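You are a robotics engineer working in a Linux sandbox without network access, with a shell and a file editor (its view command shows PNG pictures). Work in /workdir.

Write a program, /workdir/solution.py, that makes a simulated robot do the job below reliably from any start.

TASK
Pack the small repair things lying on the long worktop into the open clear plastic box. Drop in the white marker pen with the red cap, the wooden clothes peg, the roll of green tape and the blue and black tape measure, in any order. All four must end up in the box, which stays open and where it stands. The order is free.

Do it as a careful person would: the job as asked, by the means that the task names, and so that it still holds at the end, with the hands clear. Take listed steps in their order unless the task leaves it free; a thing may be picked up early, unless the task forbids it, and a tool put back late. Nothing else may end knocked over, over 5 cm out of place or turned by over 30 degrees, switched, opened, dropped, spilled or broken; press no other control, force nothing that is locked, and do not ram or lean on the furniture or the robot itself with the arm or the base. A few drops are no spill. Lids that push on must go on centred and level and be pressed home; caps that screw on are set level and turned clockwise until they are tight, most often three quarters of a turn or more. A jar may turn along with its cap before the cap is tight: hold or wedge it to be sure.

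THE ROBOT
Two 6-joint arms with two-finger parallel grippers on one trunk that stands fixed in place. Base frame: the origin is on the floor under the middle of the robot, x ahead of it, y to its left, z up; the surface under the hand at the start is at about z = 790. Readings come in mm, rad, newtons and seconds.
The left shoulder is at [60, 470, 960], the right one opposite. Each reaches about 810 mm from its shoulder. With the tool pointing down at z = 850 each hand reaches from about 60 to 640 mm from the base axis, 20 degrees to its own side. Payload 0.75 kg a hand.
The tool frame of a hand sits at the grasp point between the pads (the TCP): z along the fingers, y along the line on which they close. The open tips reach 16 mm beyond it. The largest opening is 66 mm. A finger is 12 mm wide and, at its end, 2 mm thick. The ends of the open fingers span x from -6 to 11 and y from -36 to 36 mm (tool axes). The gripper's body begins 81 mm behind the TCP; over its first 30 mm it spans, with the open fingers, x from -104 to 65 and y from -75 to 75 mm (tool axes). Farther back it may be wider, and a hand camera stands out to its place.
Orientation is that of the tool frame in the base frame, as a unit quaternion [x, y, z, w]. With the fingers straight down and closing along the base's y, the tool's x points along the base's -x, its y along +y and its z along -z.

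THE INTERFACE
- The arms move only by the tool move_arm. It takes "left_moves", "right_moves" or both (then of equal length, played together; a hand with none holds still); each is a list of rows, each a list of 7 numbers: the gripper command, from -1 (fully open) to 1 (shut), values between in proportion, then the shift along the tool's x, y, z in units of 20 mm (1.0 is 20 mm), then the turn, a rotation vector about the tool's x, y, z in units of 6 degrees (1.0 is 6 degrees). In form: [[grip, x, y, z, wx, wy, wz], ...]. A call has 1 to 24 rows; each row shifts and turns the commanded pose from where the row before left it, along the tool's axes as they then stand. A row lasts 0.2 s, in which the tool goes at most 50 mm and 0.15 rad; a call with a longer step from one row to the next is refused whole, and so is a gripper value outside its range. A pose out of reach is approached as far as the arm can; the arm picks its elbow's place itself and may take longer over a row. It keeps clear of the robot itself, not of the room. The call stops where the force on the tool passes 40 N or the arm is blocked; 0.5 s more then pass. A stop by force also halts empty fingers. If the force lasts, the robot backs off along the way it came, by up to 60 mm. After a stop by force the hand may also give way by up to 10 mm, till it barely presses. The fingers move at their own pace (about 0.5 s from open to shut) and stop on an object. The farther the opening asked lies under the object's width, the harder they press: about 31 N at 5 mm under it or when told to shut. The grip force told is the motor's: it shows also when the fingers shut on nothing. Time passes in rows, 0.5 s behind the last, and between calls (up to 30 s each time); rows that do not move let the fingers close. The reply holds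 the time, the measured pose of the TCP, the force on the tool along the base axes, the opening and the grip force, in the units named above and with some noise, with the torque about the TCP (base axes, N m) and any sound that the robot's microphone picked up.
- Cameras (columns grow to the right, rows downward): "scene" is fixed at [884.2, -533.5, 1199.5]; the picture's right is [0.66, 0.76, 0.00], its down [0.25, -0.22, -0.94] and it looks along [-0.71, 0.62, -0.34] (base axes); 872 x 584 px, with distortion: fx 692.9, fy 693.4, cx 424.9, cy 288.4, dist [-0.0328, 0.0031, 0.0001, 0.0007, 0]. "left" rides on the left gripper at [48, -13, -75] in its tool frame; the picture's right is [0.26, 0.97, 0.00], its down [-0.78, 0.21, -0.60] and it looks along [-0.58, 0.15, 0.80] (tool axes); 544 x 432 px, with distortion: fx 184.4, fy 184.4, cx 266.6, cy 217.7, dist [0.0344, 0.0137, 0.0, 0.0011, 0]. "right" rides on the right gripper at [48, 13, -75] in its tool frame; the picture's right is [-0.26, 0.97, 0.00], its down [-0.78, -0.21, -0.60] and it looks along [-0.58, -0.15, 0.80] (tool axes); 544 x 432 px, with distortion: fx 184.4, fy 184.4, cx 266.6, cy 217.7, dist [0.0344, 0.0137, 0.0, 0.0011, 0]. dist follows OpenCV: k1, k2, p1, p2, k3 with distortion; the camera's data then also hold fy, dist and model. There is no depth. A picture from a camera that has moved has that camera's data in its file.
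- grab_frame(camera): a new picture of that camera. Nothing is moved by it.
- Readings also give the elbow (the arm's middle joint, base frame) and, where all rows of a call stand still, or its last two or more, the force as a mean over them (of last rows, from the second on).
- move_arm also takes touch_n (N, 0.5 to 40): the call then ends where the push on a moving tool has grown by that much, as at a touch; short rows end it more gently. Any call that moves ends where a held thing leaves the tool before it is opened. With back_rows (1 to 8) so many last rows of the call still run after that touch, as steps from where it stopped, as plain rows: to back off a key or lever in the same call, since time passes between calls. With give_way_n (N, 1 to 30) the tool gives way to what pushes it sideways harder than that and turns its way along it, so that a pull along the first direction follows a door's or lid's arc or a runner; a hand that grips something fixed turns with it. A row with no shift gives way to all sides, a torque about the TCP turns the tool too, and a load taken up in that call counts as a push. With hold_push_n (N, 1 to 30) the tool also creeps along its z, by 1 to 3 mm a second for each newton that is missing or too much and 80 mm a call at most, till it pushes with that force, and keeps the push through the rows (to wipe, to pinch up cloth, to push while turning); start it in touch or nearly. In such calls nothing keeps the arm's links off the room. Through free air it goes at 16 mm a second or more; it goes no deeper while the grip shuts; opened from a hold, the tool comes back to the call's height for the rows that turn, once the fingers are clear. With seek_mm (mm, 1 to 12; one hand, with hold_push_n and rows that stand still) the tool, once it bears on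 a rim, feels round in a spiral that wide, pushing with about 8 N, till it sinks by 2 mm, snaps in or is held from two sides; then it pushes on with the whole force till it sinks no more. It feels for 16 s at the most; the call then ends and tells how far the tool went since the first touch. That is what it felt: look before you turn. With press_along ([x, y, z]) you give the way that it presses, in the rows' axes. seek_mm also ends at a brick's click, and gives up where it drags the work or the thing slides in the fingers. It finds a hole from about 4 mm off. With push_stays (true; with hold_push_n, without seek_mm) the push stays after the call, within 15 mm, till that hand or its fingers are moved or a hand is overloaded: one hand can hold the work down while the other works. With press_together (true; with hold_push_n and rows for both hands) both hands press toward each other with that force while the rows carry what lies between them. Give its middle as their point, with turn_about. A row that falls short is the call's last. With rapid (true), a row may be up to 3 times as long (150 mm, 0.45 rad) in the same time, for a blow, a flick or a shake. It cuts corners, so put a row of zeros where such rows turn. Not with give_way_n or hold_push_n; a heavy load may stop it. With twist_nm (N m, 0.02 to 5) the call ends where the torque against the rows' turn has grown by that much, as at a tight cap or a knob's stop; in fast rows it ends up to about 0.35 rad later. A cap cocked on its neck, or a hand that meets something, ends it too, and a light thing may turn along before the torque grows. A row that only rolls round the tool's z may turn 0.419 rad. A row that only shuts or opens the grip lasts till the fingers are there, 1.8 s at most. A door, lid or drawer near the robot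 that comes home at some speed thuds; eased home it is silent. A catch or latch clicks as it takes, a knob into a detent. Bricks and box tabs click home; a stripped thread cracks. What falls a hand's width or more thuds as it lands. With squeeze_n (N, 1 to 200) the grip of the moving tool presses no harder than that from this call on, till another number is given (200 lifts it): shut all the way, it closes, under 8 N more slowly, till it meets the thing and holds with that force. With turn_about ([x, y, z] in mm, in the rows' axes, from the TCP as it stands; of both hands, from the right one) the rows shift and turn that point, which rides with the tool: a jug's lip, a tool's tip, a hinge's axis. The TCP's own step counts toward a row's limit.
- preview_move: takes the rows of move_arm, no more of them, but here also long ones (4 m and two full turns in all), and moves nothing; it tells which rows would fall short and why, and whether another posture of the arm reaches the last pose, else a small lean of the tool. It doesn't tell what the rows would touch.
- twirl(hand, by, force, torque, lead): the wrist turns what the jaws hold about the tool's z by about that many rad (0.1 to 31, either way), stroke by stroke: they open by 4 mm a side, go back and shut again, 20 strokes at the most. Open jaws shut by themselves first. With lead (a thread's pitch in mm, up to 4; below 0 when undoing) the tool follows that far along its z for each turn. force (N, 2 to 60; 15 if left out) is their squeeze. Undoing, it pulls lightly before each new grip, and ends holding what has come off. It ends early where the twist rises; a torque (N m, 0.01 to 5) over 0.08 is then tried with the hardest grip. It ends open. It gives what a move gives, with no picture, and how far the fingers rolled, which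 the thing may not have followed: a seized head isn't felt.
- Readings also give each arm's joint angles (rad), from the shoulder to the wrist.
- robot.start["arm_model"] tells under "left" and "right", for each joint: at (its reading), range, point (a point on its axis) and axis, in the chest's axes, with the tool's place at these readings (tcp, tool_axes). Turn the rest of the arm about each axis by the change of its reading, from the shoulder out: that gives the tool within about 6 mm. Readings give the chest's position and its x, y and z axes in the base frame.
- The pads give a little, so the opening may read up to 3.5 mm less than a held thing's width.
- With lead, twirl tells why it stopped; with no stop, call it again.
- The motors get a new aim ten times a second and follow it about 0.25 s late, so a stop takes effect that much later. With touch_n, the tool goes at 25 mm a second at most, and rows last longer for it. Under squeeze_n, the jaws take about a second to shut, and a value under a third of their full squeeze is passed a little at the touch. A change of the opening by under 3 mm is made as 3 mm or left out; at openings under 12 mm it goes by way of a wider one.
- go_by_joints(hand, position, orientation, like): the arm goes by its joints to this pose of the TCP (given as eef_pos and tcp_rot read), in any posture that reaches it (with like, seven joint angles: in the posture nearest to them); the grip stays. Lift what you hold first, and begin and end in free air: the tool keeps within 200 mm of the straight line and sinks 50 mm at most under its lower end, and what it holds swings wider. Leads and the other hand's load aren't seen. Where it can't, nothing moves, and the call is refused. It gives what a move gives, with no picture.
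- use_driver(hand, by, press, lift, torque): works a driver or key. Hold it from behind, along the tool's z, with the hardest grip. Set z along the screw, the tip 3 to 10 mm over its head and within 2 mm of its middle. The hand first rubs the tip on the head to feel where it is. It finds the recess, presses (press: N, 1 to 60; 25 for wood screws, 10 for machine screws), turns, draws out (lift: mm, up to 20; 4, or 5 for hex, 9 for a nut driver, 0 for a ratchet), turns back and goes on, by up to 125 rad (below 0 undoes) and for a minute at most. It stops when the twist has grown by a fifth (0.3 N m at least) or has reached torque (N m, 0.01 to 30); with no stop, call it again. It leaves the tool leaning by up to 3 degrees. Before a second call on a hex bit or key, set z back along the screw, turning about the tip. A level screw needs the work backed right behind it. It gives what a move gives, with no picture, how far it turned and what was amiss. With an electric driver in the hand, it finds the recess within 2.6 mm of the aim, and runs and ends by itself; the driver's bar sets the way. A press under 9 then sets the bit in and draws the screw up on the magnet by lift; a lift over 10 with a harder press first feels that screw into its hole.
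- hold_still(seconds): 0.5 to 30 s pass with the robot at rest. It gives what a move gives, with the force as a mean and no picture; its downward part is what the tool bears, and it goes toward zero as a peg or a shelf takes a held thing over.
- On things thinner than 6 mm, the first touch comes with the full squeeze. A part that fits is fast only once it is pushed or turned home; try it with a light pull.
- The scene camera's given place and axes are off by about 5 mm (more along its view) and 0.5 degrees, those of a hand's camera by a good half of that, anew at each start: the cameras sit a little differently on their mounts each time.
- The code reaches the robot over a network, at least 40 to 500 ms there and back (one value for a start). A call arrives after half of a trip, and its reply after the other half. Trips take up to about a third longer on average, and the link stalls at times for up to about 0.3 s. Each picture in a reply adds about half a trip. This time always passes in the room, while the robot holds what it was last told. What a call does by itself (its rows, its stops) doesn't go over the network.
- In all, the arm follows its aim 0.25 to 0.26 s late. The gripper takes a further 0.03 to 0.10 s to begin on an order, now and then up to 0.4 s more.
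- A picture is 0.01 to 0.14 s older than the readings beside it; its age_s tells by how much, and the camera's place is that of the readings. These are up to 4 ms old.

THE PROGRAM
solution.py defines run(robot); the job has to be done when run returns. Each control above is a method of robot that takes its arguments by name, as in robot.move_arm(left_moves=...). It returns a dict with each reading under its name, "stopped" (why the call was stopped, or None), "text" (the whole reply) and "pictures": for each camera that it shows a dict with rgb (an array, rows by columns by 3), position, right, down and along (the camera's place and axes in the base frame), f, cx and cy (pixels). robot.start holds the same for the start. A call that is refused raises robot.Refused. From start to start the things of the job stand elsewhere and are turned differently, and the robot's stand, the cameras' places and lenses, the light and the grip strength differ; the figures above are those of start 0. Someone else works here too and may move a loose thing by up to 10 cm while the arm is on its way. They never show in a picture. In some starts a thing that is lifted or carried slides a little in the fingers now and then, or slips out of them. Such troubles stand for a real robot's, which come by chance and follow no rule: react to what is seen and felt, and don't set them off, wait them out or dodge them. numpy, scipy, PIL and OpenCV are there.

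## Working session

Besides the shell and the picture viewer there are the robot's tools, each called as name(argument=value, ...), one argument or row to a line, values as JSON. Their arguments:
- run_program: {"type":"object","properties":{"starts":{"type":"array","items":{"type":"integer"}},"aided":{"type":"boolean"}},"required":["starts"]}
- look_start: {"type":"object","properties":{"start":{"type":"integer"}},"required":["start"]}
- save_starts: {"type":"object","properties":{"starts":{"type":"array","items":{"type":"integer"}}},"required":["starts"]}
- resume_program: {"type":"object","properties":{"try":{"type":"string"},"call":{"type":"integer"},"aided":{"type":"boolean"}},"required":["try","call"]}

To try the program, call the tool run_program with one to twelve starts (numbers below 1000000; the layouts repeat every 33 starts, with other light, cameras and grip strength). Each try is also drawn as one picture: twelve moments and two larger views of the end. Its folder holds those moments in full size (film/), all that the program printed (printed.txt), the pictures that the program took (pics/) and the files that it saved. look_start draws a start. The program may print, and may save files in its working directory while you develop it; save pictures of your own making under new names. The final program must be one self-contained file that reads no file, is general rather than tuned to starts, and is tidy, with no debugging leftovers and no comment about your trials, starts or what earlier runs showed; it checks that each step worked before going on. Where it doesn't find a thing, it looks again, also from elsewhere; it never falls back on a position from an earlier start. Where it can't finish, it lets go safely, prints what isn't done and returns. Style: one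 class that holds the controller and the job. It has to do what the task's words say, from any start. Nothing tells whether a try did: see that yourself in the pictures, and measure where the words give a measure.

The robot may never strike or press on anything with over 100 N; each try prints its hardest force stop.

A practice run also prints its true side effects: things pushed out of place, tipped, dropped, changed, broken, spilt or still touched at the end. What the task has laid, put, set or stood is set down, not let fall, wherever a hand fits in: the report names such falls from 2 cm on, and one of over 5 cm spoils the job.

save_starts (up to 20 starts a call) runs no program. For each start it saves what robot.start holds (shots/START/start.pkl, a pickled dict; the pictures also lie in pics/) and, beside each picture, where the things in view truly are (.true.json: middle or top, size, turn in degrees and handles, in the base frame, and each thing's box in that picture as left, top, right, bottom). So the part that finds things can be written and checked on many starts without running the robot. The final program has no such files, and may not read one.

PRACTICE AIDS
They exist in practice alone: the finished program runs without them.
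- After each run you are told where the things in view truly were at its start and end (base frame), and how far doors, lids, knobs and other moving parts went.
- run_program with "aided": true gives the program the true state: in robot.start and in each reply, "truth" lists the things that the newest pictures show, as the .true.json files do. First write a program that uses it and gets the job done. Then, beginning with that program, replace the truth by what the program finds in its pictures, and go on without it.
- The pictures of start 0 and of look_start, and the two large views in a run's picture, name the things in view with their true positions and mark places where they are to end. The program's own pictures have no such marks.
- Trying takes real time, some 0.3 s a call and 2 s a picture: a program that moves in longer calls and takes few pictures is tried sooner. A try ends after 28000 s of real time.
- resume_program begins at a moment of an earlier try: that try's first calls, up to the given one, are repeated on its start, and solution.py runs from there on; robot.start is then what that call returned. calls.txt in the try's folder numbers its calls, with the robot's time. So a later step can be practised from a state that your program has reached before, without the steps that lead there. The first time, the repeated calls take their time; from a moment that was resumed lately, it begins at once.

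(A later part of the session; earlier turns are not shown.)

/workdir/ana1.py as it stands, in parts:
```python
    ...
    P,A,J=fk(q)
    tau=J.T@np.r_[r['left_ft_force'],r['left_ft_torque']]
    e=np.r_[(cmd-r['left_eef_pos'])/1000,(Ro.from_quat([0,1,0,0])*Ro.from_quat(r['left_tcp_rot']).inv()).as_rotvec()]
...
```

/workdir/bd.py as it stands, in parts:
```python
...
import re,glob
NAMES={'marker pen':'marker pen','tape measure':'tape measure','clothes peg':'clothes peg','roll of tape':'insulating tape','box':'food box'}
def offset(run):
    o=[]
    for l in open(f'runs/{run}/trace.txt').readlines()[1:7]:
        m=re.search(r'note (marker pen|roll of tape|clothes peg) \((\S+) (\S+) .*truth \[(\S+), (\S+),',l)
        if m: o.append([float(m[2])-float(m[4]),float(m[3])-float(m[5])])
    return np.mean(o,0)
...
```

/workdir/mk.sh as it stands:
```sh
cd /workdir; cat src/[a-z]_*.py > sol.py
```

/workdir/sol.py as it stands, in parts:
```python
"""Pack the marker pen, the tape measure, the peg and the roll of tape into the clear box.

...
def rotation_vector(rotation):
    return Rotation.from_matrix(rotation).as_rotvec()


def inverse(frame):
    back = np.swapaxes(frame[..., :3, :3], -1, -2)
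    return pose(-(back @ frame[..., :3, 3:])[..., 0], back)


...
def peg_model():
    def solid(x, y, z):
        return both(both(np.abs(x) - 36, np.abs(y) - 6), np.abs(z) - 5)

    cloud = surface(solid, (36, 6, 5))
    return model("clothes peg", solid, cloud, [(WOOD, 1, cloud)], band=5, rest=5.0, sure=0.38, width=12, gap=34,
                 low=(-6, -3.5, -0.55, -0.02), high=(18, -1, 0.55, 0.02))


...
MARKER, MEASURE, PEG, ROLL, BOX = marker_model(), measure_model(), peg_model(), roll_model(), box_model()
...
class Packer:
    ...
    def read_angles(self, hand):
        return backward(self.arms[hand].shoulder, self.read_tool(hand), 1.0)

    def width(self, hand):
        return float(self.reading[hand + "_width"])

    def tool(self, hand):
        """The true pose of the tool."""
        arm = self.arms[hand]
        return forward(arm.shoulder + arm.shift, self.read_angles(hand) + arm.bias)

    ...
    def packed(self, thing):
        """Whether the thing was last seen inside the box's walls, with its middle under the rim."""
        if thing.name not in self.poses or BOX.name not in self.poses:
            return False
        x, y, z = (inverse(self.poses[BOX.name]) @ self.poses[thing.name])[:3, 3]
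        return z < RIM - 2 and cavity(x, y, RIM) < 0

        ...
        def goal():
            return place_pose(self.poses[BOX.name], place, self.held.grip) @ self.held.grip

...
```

```bash
cd /workdir; cat src/e_ctrl.py
```

```text
# ------------------------------------------------------------------------------------------ the job

THINGS = (ROLL, MEASURE, MARKER, PEG)  # packed in this order, they lie lowest
SURVEY = [(275, 310, 0.0), (430, 300, 0.26), (450, 140, 0.55), (400, 60, 0.3), (275, 80, 0.0)]  # x, y, lean
CARRY = TABLE + 90  # things are carried just over the box and the tape measure
RELAY_COST = 20.0  # of passing a thing to the other hand by way of the worktop
WORST_COST = 150.0  # no plan that costs more is carried out
ATTEMPTS = 5  # for each thing


class Packer:
    """The controller of both arms, and the job.  A step that fails raises RuntimeError."""

    def __init__(self, robot):
        self.robot, self.reading = robot, robot.start
        self.arms, self.map, self.front, self.worktop = {}, None, None, None
        self.poses = {}  # by name: where the box and the things were last seen
        self.held, self.relays = None, []
        for hand, side in SIDE.items():
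            tool = self.read_tool(hand)
            shoulder = np.array([60.0, 470.0 * side, 960.0])
            camera = make_view(robot.start["pictures"][hand], (1, 1)).pose
            # aim: the commanded angles.  A joint stops short of them by sag + play * way, where way is
            # the sign of its last motion.  The true angles and place are the read ones plus bias and shift.
            self.arms[hand] = Record(shoulder=shoulder, aim=backward(shoulder, tool), grip=-1.0,
                                     sag=np.zeros(6), play=PLAY, way=np.zeros(6),
                                     bias=np.zeros(6), shift=np.zeros(3), mount=inverse(tool) @ camera)

    # ---- moving

    def read_tool(self, hand):
        return pose(self.reading[hand + "_eef_pos"], Rotation.from_quat(self.reading[hand + "_tcp_rot"]).as_matrix())

    def read_angles(self, hand):
        return backward(self.arms[hand].shoulder, self.read_tool(hand), 1.0)

    def width(self, hand):
        return float(self.reading[hand + "_width"])

    def tool(self, hand):
        """The true pose of the tool."""
        arm = self.arms[hand]
        return forward(arm.shoulder + arm.shift, self.read_angles(hand) + arm.bias)

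    def rows_to(self, hand, goal, step):
        """The rows that take the tool along a straight line to a true pose, leading each joint past its play."""
        arm = self.arms[hand]
        shoulder = arm.shoulder + arm.shift
        start, first, last = self.tool(hand), self.read_angles(hand) + arm.bias, backward(shoulder, goal)
        travel = (goal - start)[:3, 3]
        count = int(max(np.linalg.norm(travel) / step, np.abs(last - first)[3:].sum() / 0.11)) + 1
        rows, before, lead = [], first, arm.aim - first
        for share in np.arange(1, count + 1) / count:
            rotation = forward(shoulder, first + share * (last - first))[:3, :3]
            angles = backward(shoulder, pose(start[:3, 3] + share * travel, rotation))
            turning = np.abs(angles - before) > 0.002
            arm.way = np.where(turning, np.sign(angles - before), arm.way)
            lead = np.where(turning, arm.sag + arm.play * arm.way - arm.bias, lead)
            rows += rows_between(forward(arm.shoulder, arm.aim), forward(arm.shoulder, angles + lead), arm.grip)
            arm.aim, before = angles + lead, np.where(turning, angles, before)
        return rows

    def settle(self, hand):
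        for _ in range(5):
            before = self.read_tool(hand)
            self.reading = self.robot.hold_still(seconds=0.5)
            if np.linalg.norm((self.read_tool(hand) - before)[:3, 3]) < 4:
                break

    def move(self, hand, goal, step=30.0):
        """Move the tool to a true pose and let it come to rest; how far it ends from there."""
        arm = self.arms[hand]
        first, way = self.read_angles(hand), arm.way
        rows, stopped = self.rows_to(hand, goal, step), False
        while rows and not stopped:
            self.reading, rows = self.robot.move_arm(**{hand + "_moves": rows[:24]}), rows[24:]
            stopped = self.reading["stopped"] or any("out of reach" in key for key in self.reading)
        if stopped:
            arm.aim = self.read_angles(hand)
        self.settle(hand)
        if not stopped:
            self.learn_play(hand, first, way)
        return np.linalg.norm((self.tool(hand) - goal)[:3, 3])

    def learn_play(self, hand, first, way):
        """Take the sag and the play of the joints from where a move left them."""
        arm, angles = self.arms[hand], self.read_angles(hand)
        lag, turned = arm.aim - angles, (angles - first) * arm.way
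        reversed_on_the_spot = (arm.way == -way) & (turned > 0.003) & (np.abs(angles - first)[1:3].max() < 0.2)
        surprise = (lag - arm.sag) * arm.way - arm.play
        arm.play = np.clip(arm.play + 0.3 * surprise * reversed_on_the_spot, 0.4 * PLAY, 1.7 * PLAY)
        arm.sag = np.where(np.abs(turned) > 0.003, lag - arm.play * arm.way, arm.sag)

    def move_exactly(self, hand, goal):
        """Move slowly, and correct once if need be; how far the tool ends from the goal."""
        error = self.move(hand, goal, 14)
        return self.move(hand, goal, 14) if 2.5 < error < 14 else error

    def set_width(self, hand, width):
        arm = self.arms[hand]
        arm.grip = float(np.clip(1 - width / 33, -1, 1))
        self.reading = self.robot.move_arm(**{hand + "_moves": [[arm.grip, 0, 0, 0, 0, 0, 0]]})

    def lifted(self, tool, bottom=CARRY):
        """The tool pose, raised till neither the fingers nor what they hold are under this height."""
        points = FINGERTIP[None]
        if self.held:
            points = np.vstack([points, apply(inverse(self.held.grip), self.held.thing.skin)])
        return raised(tool, excess(bottom, apply(tool, points)[:, 2].min()))

    def rise(self, hand):
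        tool = self.tool(hand)
        if (self.lifted(tool) - tool)[2, 3] > 8:
            self.move(hand, self.lifted(tool), 20)

    def park(self, hand):
        rest = pointing_down((290, 380 * SIDE[hand], 1040))
        if np.linalg.norm((rest - self.tool(hand))[:3, 3]) > 50:
            self.rise(hand)
            self.move(hand, rest)

    def travel(self, hand, goal):
        """Take the tool over everything in the way to above the goal."""
        self.park(OTHER[hand])
        self.rise(hand)
        self.move(hand, self.lifted(goal), 22 if self.held else 30)

    # ---- looking

    def picture(self, camera, slack):
        return make_view(self.robot.grab_frame(camera=camera)["pictures"][camera], slack)

    def learn_offsets(self, hand, view, angles):
        """Explain a located view by offsets of the wrist's joints and a shift of the whole arm."""
        arm = self.arms[hand]
        tool = view.pose @ inverse(arm.mount)
        arm.bias[3:] = (wrist_angles(angles, tool[:3, :3]) - angles[3:] + np.pi) % (2 * np.pi) - np.pi
        arm.shift = (tool - forward(arm.shoulder, angles + arm.bias))[:3, 3]

    def on_worktop(self, view):
        """The view less the floor and the drawers before the worktop."""
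        return masked(view, footprint(view)[0] > self.front + 3)

    def look(self, hand):
        """Take a picture, and learn from it where the hand truly is if the map allows."""
        arm = self.arms[hand]
        view = self.picture(hand, (6, 0.04))
        view.pose = view.guess = self.tool(hand) @ arm.mount
        mask_fingers(view, arm.mount, self.width(hand))
        if locate(view, self.map):
            self.learn_offsets(hand, view, self.read_angles(hand))
        view.colours = colours(view)
        return self.on_worktop(view)

    def viewpoints(self, hand):
        """Lead the hand through the poses from which it overlooks its half of the worktop."""
        for x, y, lean in SURVEY:
            self.travel(hand, pointing_down((x, SIDE[hand] * y, 1010), 0, lean))
            yield

    def survey(self):
        """Picture the worktop with all cameras, calibrate those of the hands and build the map."""
        for hand in SIDE:
            self.park(hand)
        views, latest = [self.picture("scene", (6, 0.009))], {}
        for hand, arm in self.arms.items():
            taken = [(self.picture(hand, (5, 0.07)), self.tool(hand)) for _ in self.viewpoints(hand)]
            arm.mount = calibrate([view for view, _ in taken], arm.mount, self.width(hand))
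            for view, tool in taken:
                view.pose = view.guess = tool @ arm.mount
                mask_fingers(view, arm.mount, self.width(hand))
                views.append(view)
            latest[hand] = views[-1], self.read_angles(hand)
        self.map = build_map(views)
        for hand in SIDE:
            self.learn_offsets(hand, *latest[hand])
        for view in views:
            view.colours = colours(view)
        self.front = front_edge(views[1:])
        ahead, aside = MAP[::2, ::2, 0] - self.front, MAP[::2, ::2, 1]
        self.worktop = (ahead > 5) & (ahead < 380) & (np.abs(aside) < 460)
        return [self.on_worktop(view) for view in views]

    def tour(self):
        """Fresh views of the whole worktop."""
        for hand in SIDE:
            self.rise(hand)
            self.set_width(hand, 66)
        return [self.look(hand) for hand in SIDE for _ in self.viewpoints(hand)]

    def look_closely(self, frame, first="left"):
        """Views from as steeply above this pose as each hand gets, if it gets near at all."""
        views = []
        for hand in (first, OTHER[first]):
            shoulder = self.arms[hand].shoulder
            x, y = frame[:2, 3] - shoulder[:2]
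            if np.hypot(x, y) > 760:
                continue
            self.rise(hand)
            self.set_width(hand, 66)
            tools = pointing_down((*frame[:2, 3], TABLE + 25), np.arctan2(y, x), np.arange(0, 0.7, 0.05))
            for aside in (50, -50):
                choices = tools @ pose((-28, aside, -165))
                too_far = excess(np.linalg.norm(wrist_offset(shoulder, choices), axis=1), REACH - 15)
                self.travel(hand, choices[too_far.argmin()])
                views.append(self.look(hand))
        return views

    # ---- keeping track

    def note(self, thing, frame):
        """Keep a new pose; what lies in the box goes along with it."""
        if thing is BOX and BOX.name in self.poses:
            old = self.poses[BOX.name]
            if frame[:3, 0] @ old[:3, 0] < 0:
                frame = frame @ pose(rotation=turn(2, np.pi))
            for content in list(filter(self.packed, THINGS)):
                self.poses[content.name] = frame @ inverse(old) @ self.poses[content.name]
        if thing is MARKER or thing is PEG:
            x, y, z = frame[:3, 0]
            frame = pose(frame[:3, 3], attitude(np.arctan2(y, x), -np.arcsin(z)))
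        self.poses[thing.name] = frame

    def packed(self, thing):
        """Whether the thing was last seen inside the box's walls, with its middle under the rim."""
        if thing.name not in self.poses or BOX.name not in self.poses:
            return False
        x, y, z = (inverse(self.poses[BOX.name]) @ self.poses[thing.name])[:3, 3]
        return z < RIM - 2 and cavity(x, y, RIM) < 0

    def obstacles(self, thing):
        return [(other, self.poses[other.name]) for other in (BOX, *THINGS)
                if other is not thing and other.name in self.poses]

    def beside_box(self, views):
        return [without(view, BOX, self.poses[BOX.name]) for view in views] if BOX.name in self.poses else views

    def take_stock(self, views):
        """Find the box and the things beside it in views of the whole worktop; look closer where in doubt."""
        frame, score = find_resting(BOX, views, self.worktop)
        frame, score = find_resting(BOX, self.look_closely(frame), self.worktop & around(frame, 150))
        if score >= BOX.sure:
            self.note(BOX, frame)
        views = self.beside_box(views)
        for thing in THINGS:
            frame, score = find_resting(thing, views, self.worktop)
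            if score >= thing.sure:
                self.note(thing, frame)
            elif not self.packed(thing):
                self.search(thing, [self.poses.pop(thing.name, None), self.poses.get(BOX.name), frame])

    def search(self, thing, places):
        """Look closely at these places for a thing that doesn't show from afar."""
        for place in (place for place in places if place is not None):
            views = self.look_closely(place)
            frame, score = find_resting(thing, self.beside_box(views), self.worktop & around(place, 200))
            if score < thing.sure and place is self.poses.get(BOX.name):
                frame, score = find_raised(thing, views, around(place, 80))
            if score >= thing.sure:
                return self.note(thing, frame)

    def refind(self, thing, views):
        """The pose of a thing that someone may have moved a little; None if it isn't seen."""
        old = self.poses[thing.name]
        frame, score = fit(thing, views, old, (4, 4, 0, 0, 0, 0.08 * (thing is not ROLL)))
        if thing is BOX or score < thing.sure + 0.1:
            elsewhere, rival = find_resting(thing, views, self.worktop & around(old, 140), 2)
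            if rival > score + 0.06:
                frame, score = elsewhere, rival
        return frame if score >= thing.sure - 0.06 else None

    # ---- handling

    def choose(self, thing):
        """The best way to take a thing: its cost, the hand, the grip, and whether it goes by the other hand."""
        frame, box, obstacles = self.poses[thing.name], self.poses[BOX.name], self.obstacles(thing)
        spans = {hand: np.linalg.norm(frame[:2, 3] - arm.shoulder[:2]) for hand, arm in self.arms.items()}
        options = [Record(hand=hand, relay=False, **plan_grip(self.arms[hand], thing, frame, obstacles, box))
                   for hand in SIDE if spans[hand] <= max(740, min(spans.values()))]
        best = min(options, key=lambda option: option.cost)
        if best.cost > RELAY_COST + 10 and self.relays.count(thing.name) < 2:
            other = self.arms[OTHER[best.hand]]
            handy = pose((*other.shoulder[:2] + (320, 380 * SIDE[best.hand]), TABLE + thing.rest))
            inside = [(content, at) for content, at in obstacles if content is BOX or self.packed(content)]
            onward = plan_grip(other, thing, handy, inside, box)["cost"]
            taking = plan_grip(self.arms[best.hand], thing, frame, obstacles)
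            options.append(Record(hand=best.hand, relay=True, grip=taking["grip"],
                                  cost=RELAY_COST + onward + excess(taking["cost"], 10)))
        return min(options, key=lambda option: option.cost)

    def pick(self, hand, thing, grip):
        """Take the thing, checking on the way down that it still lies there; False if it has moved."""
        self.rise(hand)
        self.set_width(hand, thing.gap)
        self.travel(hand, self.poses[thing.name] @ grip)
        views = []
        for height in (26, 0):
            views.append(self.look(hand))
            frame = self.refind(thing, views[-1:])
            if frame is None:
                raise RuntimeError(f"the {thing.name} is no longer where it was")
            if apart(thing, frame, self.poses[thing.name]) > 12:
                self.note(thing, frame)
                return False
            spread = (2, 2, 0, 0, 0, 0.04 * (thing is not ROLL))
            self.note(thing, fit(thing, views, self.poses[thing.name], spread)[0])
            self.move_exactly(hand, raised(self.poses[thing.name] @ grip, height))
        self.set_width(hand, 0)
        if abs(self.width(hand) - thing.width) > 6:
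            self.let_go(hand, thing.gap)
            raise RuntimeError(f"the fingers missed the {thing.name}")
        self.held = Record(hand=hand, thing=thing, width=self.width(hand),
                           grip=inverse(self.poses.pop(thing.name)) @ self.tool(hand))
        self.held.grip[:3, 3] += self.held.grip[:3, 1] * ((grip - self.held.grip)[:3, 3] @ self.held.grip[:3, 1])
        self.held.grip[:3, :3] = grip[:3, :3]
        self.rise(hand)
        self.check_hold()
        return True

    def check_hold(self):
        """Feel that the thing is still held and see how it lies in the fingers; gives the rest of the view."""
        hand, thing = self.held.hand, self.held.thing
        if self.width(hand) < 0.5 * self.held.width:
            self.held = None
            self.note(thing, self.tool(hand))
            raise RuntimeError(f"the {thing.name} slipped out of the fingers")
        view = self.look(hand)
        tool = self.tool(hand)
        spread = (4, 1, 3, 0.04, 0.04, 0) if thing is ROLL else (4, 0, 3, 0, 0.06, 0)
        frame, score = fit(thing, [view], tool @ inverse(self.held.grip), spread, tool[:3, :3])
        if score > thing.sure - 0.1:
            self.held.grip = inverse(frame) @ tool
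        return without(view, thing, frame, 9)

    def let_go(self, hand, width):
        self.set_width(hand, width)
        self.held = None
        self.move(hand, raised(self.tool(hand) @ pose((0, 0, -20)), 12), 10)
        self.rise(hand)

    def lower(self, base, place):
        """Let the held thing down to its place, correcting the aim by a last look; True if it got there."""
        hand = self.held.hand
        if self.move_exactly(hand, raised(place_pose(base, place, self.held.grip) @ self.held.grip, 16)) > 12:
            return False
        self.check_hold()
        return self.move(hand, place_pose(base, place, self.held.grip) @ self.held.grip, 8) < 14

    def set_down(self):
        """Set the held thing down on a free part of the worktop that both arms reach."""
        hand, thing = self.held.hand, self.held.thing
        starts = [(x, y, TABLE + thing.rest + 1.5, yaw, 0, 0) for x in self.front + np.array([70, 140])
                  for y in (-150, -75, 0, 75, 150) for yaw in np.arange(4) * np.pi / 2]

        def cost(places):
            return table_cost(self.arms[hand], self.arms[OTHER[hand]], thing, self.held.grip, places,
                              self.obstacles(thing), self.front)

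        place, _ = best_of(cost, starts, (20, 20, 1, 0.3, 0.02, 0.05))
        self.travel(hand, place_pose(np.eye(4), place, self.held.grip) @ self.held.grip)
        self.check_hold()
        place, _ = minimise(cost, place, (3, 3, 1, 0.03, 0.02, 0.03))
        self.lower(np.eye(4), place)
        self.relays.append(thing.name)
        frame = self.tool(hand) @ inverse(self.held.grip)
        self.let_go(hand, thing.gap)
        self.search(thing, [frame])

    def box_stayed(self, view):
        """Whether the box still stands where it stood; a new place is noted."""
        frame = self.refind(BOX, [view])
        if frame is not None and apart(BOX, frame, self.poses[BOX.name]) > 10:
            self.note(BOX, frame)
            return False
        return frame is not None

    def put_in(self):
        """Carry the held thing into the box and let it go there; gives its pose then, or None if it can't."""
        hand, thing = self.held.hand, self.held.thing

        def cost(places):
            return box_cost(self.arms[hand], thing, self.held.grip, self.poses[BOX.name], places, self.obstacles(thing))

        def goal():
            return place_pose(self.poses[BOX.name], place, self.held.grip) @ self.held.grip

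        for _ in range(3):
            place, lowest = best_of(cost, box_starts(thing), PLACE_SPREAD)
            if lowest > WORST_COST:
                break
            self.travel(hand, goal())
            if not self.box_stayed(self.check_hold()):
                continue
            self.move_exactly(hand, self.lifted(goal(), TABLE + RIM + 10))
            self.check_hold()
            place, lowest = minimise(cost, place, np.multiply(PLACE_SPREAD, 0.3))
            if lowest < WORST_COST and self.lower(self.poses[BOX.name], place):
                frame = self.tool(hand) @ inverse(self.held.grip)
                self.let_go(hand, self.width(hand) + RELEASE + 1)
                return frame
        return None

    def inspect_box(self, hand, newest, release):
        """See how the things lie in the box, now that the newest was let go there."""
        views = self.look_closely(self.poses[BOX.name], hand)
        box = self.refind(BOX, views)
        if box is None:
            raise RuntimeError("the box is no longer where it was")
        self.note(BOX, box)
        for thing in list(filter(self.packed, THINGS)):
            frame, score = fit(thing, views, self.poses[thing.name], (3, 5, 3, 0.1, 0.1, 0.1))
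            if score > thing.sure:
                self.note(thing, frame)
        fallen = [raised(release, -drop) for drop in (5, 20)]
        frame, score = best_fit([find_raised(newest, views, around(box, 70), fallen),
                                 find_resting(newest, self.beside_box(views), self.worktop & around(box, 200), 2)])
        self.note(newest, frame if score > newest.sure - 0.1 else fallen[1])

    def pack(self, thing):
        """Take the thing one step toward the box: into it, or to where the other hand can get it."""
        if BOX.name not in self.poses or thing.name not in self.poses:
            raise RuntimeError(f"the {thing.name if BOX.name in self.poses else BOX.name} wasn't found")
        plan = self.choose(thing)
        if plan.cost > WORST_COST:
            raise RuntimeError(f"there is no safe way to get the {thing.name} into the box")
        if not self.pick(plan.hand, thing, plan.grip):
            return
        release = None if plan.relay else self.put_in()
        if release is None:
            self.set_down()
        else:
            self.inspect_box(plan.hand, thing, release)

    def work(self):
        """Pack thing after thing, till a last tour shows none of them beside the box."""
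        self.take_stock(self.survey())
        tries, checked = {thing.name: 0 for thing in THINGS}, False
        while True:
            todo = [thing for thing in THINGS if not self.packed(thing) and tries[thing.name] < 2 * ATTEMPTS]
            if not todo and checked:
                return
            checked = not todo
            if todo:
                thing = min(todo, key=lambda thing: tries[thing.name] // ATTEMPTS)
                tries[thing.name] += 1
                try:
                    self.pack(thing)
                    continue
                except RuntimeError as reason:
                    print(f"Looking again: {reason}.")
                    tries[thing.name] += 1
            self.take_stock(self.tour())

    def run(self):
        self.work()
        for hand in SIDE:
            self.park(hand)
        missing = [thing.name for thing in THINGS if not self.packed(thing)]
        print("Not in the box: " + ", ".join(missing) + "." if missing else "All four things are in the box.")


def run(robot):
    Packer(robot).run()
```

```bash
cd /workdir; cat > wrap.py <<'EOF'
import sys,pickle,time,builtins,traceback,functools
import sol
from sol import *
NAMES={'marker pen':'marker pen','tape measure':'tape measure','clothes peg':'clothes peg','roll of tape':'insulating tape','box':'food box'}
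LOG=open('trace.txt','w'); VIEWS=[]; EV=[]; MOVES=[]
def P(*a): builtins.print(*a,file=LOG,flush=True)
def fmt(F):
    return '(%.1f %.1f %.1f y%.0f p%.0f r%.0f)'%(*F[:3,3],*Rotation.from_matrix(F[:3,:3]).as_euler('ZYX',degrees=True))
def mr(a): return (np.array(a)*1000).round().astype(int)
class Proxy:
    def __init__(s,r):
        s.r=r; s.start=r.start; s.Refused=r.Refused; s.truth={}; s.n=0; s.t=0; s.owner=None
    def __getattr__(s,k):
        def f(**kw):
            o=getattr(s.r,k)(**kw); s.n+=1; s.t=o.get('time_s',s.t)
            for t in o.get('truth') or []:
                old=s.truth.get(t['name']); held=s.owner.held and NAMES[s.owner.held.thing.name]==t['name']
                if old and 'centre' in t and not held:
                    d=np.subtract(t['centre'],old['centre'])
                    if np.linalg.norm(d)>(1.5 if t['name'] not in list(NAMES.values())[:4] else 12): P('   TRUTHJUMP [%d]'%s.n,t['name'],old['centre'],'->',t['centre'])
                s.truth[t['name']]=t
            if o.get('stopped'): P('   STOP [%d]'%s.n,o['stopped'])
            for key in o:
                if 'reach' in key or 'sound' in key or 'heard' in key: P('   !!',key,o[key])
            return o
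        return f
class Dbg(Packer):
    def tr(s,thing):
        t=s.robot.truth.get(NAMES[thing.name]); return '' if not t else 'truth %s y%s t%s'%(t['centre'],t['yaw'],t['tilt'])
    def move(s,h,goal,*a,**k):
        arm=s.arms[h]; first=s.read_angles(h)
        ok=super().move(h,goal,*a,**k); T=s.tool(h)
        MOVES.append(dict(h=h,goal=goal,T=T,first=first,read=s.read_angles(h),aim=arm.aim.copy(),way=arm.way.copy(),sag=arm.sag.copy(),play=arm.play.copy(),n=s.robot.n,F=s.reading[h+'_ft_force']))
        if goal[2,3]<900: P('  [%d %.0fs] move'%(s.robot.n,s.robot.t),h[0],goal[:3,3].round(0),'err',(T-goal)[:3,3].round(1),'F',np.round(s.reading[h+'_ft_force']),'w',s.width(h),'lag',mr(arm.aim-s.read_angles(h))[:3],'way',arm.way[:3].astype(int),'play',mr(arm.play)[:3])
        return ok
    def picture(s,c,sl):
        v=super().picture(c,sl); v.cam=c; v.call=s.robot.n; VIEWS.append(v); return v
    def look(s,h):
        a=s.tool(h); m=super().look(h); b=s.tool(h); v=VIEWS[-1]; v.tool=b; v.held=s.held and (s.held.thing.name,s.held.grip.copy())
        v.truth=dict(s.robot.truth); v.poses=dict(s.poses)
        if b[2,3]<930 or not LOC[0]: P('  look #%d'%(len(VIEWS)-1),h[0],'' if LOC[0] else 'FAILED',(b-a)[:3,3].round(1),'z %.1f'%b[2,3])
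        for k in('texture','weight','colours'): vars(v).pop(k,None)
        for k in('texture','weight'): vars(m).pop(k,None)
        return m
    def note(s,thing,F):
        super().note(thing,F); P('  note',thing.name,fmt(s.poses[thing.name]),'score %.2f'%LAST[0],'' if thing is BOX or not s.packed(thing) else 'IN '+fmt(inverse(s.poses['box'])@s.poses[thing.name]),s.tr(thing))
    def choose(s,thing):
        o=super().choose(thing); P('CHOOSE',thing.name,fmt(o.grip),'cost %.0f'%o.cost,o.hand,'RELAY' if o.relay else ''); return o
    def check_hold(s):
        g=s.held.grip.copy(); v=super().check_hold(); H=inverse(s.held.grip)
        P('  hold score %.2f'%LAST[0],'in tool',H[:3,3].round(1),'d',(H-inverse(g))[:3,3].round(1),np.degrees(rotation_vector(H[:3,:3]@g[:3,:3])).round(0),'room',fmt(s.tool(s.held.hand)@H),s.tr(s.held.thing)); return v
    def lower(s,base,place):
        P('  lower',place[:3].round(0),np.degrees(place[3:]).round(0),'cost %.0f'%COST[0]); return super().lower(base,place)
LAST=[0]; COST=[0]; LOC=[0]
def hook(name,f):
    g=getattr(sol,name)
    def h(*a,**k):
        r=g(*a,**k); f(a,r); return r
    setattr(sol,name,h)
hook('fit',lambda a,r:LAST.__setitem__(0,r[1])); hook('best_fit',lambda a,r:LAST.__setitem__(0,r[1])); hook('minimise',lambda a,r:COST.__setitem__(0,r[1]))
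hook('find_raised',lambda a,r:LAST.__setitem__(0,r[1]))
hook('locate',lambda a,r:LOC.__setitem__(0,r))
for m in ('pick','put_in','set_down','inspect_box','take_stock','search','tour','let_go'):
    def mk(m):
        def f(s,*a,**k):
            P(m.upper(),'[%d %.0fs]'%(s.robot.n,s.robot.t)); return getattr(Packer,m)(s,*a,**k)
        return f
    setattr(Dbg,m,mk(m))
def pr(*a): builtins.print(*a); P('PRINT',*a)
sol.print=pr
def run(robot):
    px=Proxy(robot); d=Dbg(px); px.owner=d; t0=time.process_time()
    try: d.run()
    except BaseException: P(traceback.format_exc()); raise
    finally:
        P('cpu',time.process_time()-t0,'calls',d.robot.n)
        log=[('',{k:x for k,x in vars(v).items() if k not in('texture','weight','gray','colours')}) for v in VIEWS]
        pickle.dump(dict(log=log,poses=d.poses,map=d.map and vars(d.map),front=d.front,moves=MOVES),open('log.pkl','wb'))
EOF
cat > solution.py <<'EOF'
import sys; sys.path.insert(0,'/workdir')
from wrap import run
EOF
sh mk.sh; python -c "import sol"; df -h /workdir | tail -1; du -sh runs
```

```text
/dev/vda        252G  3.6G   78G   5% /
2.0G	runs
```

run_program(
  starts=[1,4],
  aided=true,
)

```text
start 1: the program ran to its end; ended at 585 s after 316 calls; force stops 0; side effects: none; picture: runs/014_start1/film.png
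truly, at the start (base frame, mm): marker pen middle [344.0, 192.0, 799.0], turned -118.0 degrees; food box middle [481.0, 59.0, 820.0], turned 93.0 degrees; clothes peg middle [488.0, 284.0, 795.0], turned -116.0 degrees; insulating tape middle [334.0, -137.0, 799.0], turned 169.0 degrees; tape measure middle [297.0, 90.0, 823.0], turned -6.0 degrees; teaspoon middle [575.0, -230.0, 797.0], turned -85.0 degrees; tumbler middle [650.0, 70.0, 836.0], turned -90.0 degrees; mug middle [670.0, -170.0, 837.0], turned -130.0 degrees; tumbler middle [700.0, -30.0, 836.0], turned -90.0 degrees
truly, at the end (base frame, mm): marker pen middle [499.0, 56.0, 839.0], turned 90.0 degrees; food box middle [481.0, 59.0, 820.0], turned 95.0 degrees; clothes peg middle [513.0, 50.0, 835.0], turned 93.0 degrees; insulating tape middle [485.0, 22.0, 803.0], turned -167.0 degrees; tape measure middle [473.0, 88.0, 827.0], turned -88.0 degrees; bottle brush middle [595.0, 400.0, 822.0], turned -86.0 degrees; measuring jug middle [635.0, -445.0, 862.0], turned -90.0 degrees; teaspoon middle [575.0, -230.0, 797.0], turned -85.0 degrees; flask cup middle [650.0, -620.0, 1022.0], turned -90.0 degrees; vacuum flask middle [650.0, -620.0, 916.0], turned -90.0 degrees
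truly, parts that move: top drawer slides from 0 (shut) to 400 (open) mm: 0 at the start, 0 to 0 on the way, 0 at the end; kettle lid turns from 0 (shut) to 82 (open) degrees: -0 at the start, -0 to -0 on the way, -0 at the end; kitchen scale tare button slides from 0 (shut) to 2 (open) mm: -0 at the start, -0 to -0 on the way, -0 at the end; filter cupboard door turns from 0 (shut) to 88 (open) degrees: 0 at the start, 0 to 0 on the way, 0 at the end
All four things are in the box.

start 4: the program ran to its end; ended at 730 s after 491 calls; force stops 0; side effects: food box was pushed out of place; picture: runs/014_start4/film.png
truly, at the start (base frame, mm): marker pen middle [318.0, 189.0, 799.0], turned -123.0 degrees; food box middle [495.0, -31.0, 820.0], turned -28.0 degrees; clothes peg middle [473.0, 163.0, 795.0], turned -19.0 degrees; insulating tape middle [389.0, -292.0, 799.0], turned 139.0 degrees; tape measure middle [326.0, 16.0, 823.0], turned -134.0 degrees; teaspoon middle [575.0, -280.0, 797.0], turned -85.0 degrees; tumbler middle [650.0, 20.0, 836.0], turned -90.0 degrees; mug middle [670.0, -220.0, 837.0], turned -130.0 degrees; tumbler middle [700.0, -80.0, 836.0], turned -90.0 degrees
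truly, at the end (base frame, mm): marker pen middle [451.0, 2.0, 834.0], turned 147.0 degrees; food box middle [458.0, 17.0, 820.0], turned -38.0 degrees; clothes peg middle [497.0, 7.0, 825.0], turned -61.0 degrees; insulating tape middle [487.0, -8.0, 803.0], turned 120.0 degrees; tape measure middle [438.0, 39.0, 827.0], turned 146.0 degrees; teaspoon middle [575.0, -280.0, 797.0], turned -85.0 degrees; bottle brush middle [595.0, 350.0, 822.0], turned -86.0 degrees; measuring jug middle [635.0, -495.0, 862.0], turned -90.0 degrees
truly, parts that move: top drawer slides from 0 (shut) to 400 (open) mm: 0 at the start, 0 to 0 on the way, 0 at the end; kitchen scale tare button slides from 0 (shut) to 2 (open) mm: -0 at the start, -0 to -0 on the way, -0 at the end
Looking again: there is no safe way to get the clothes peg into the box.
All four things are in the box.
```

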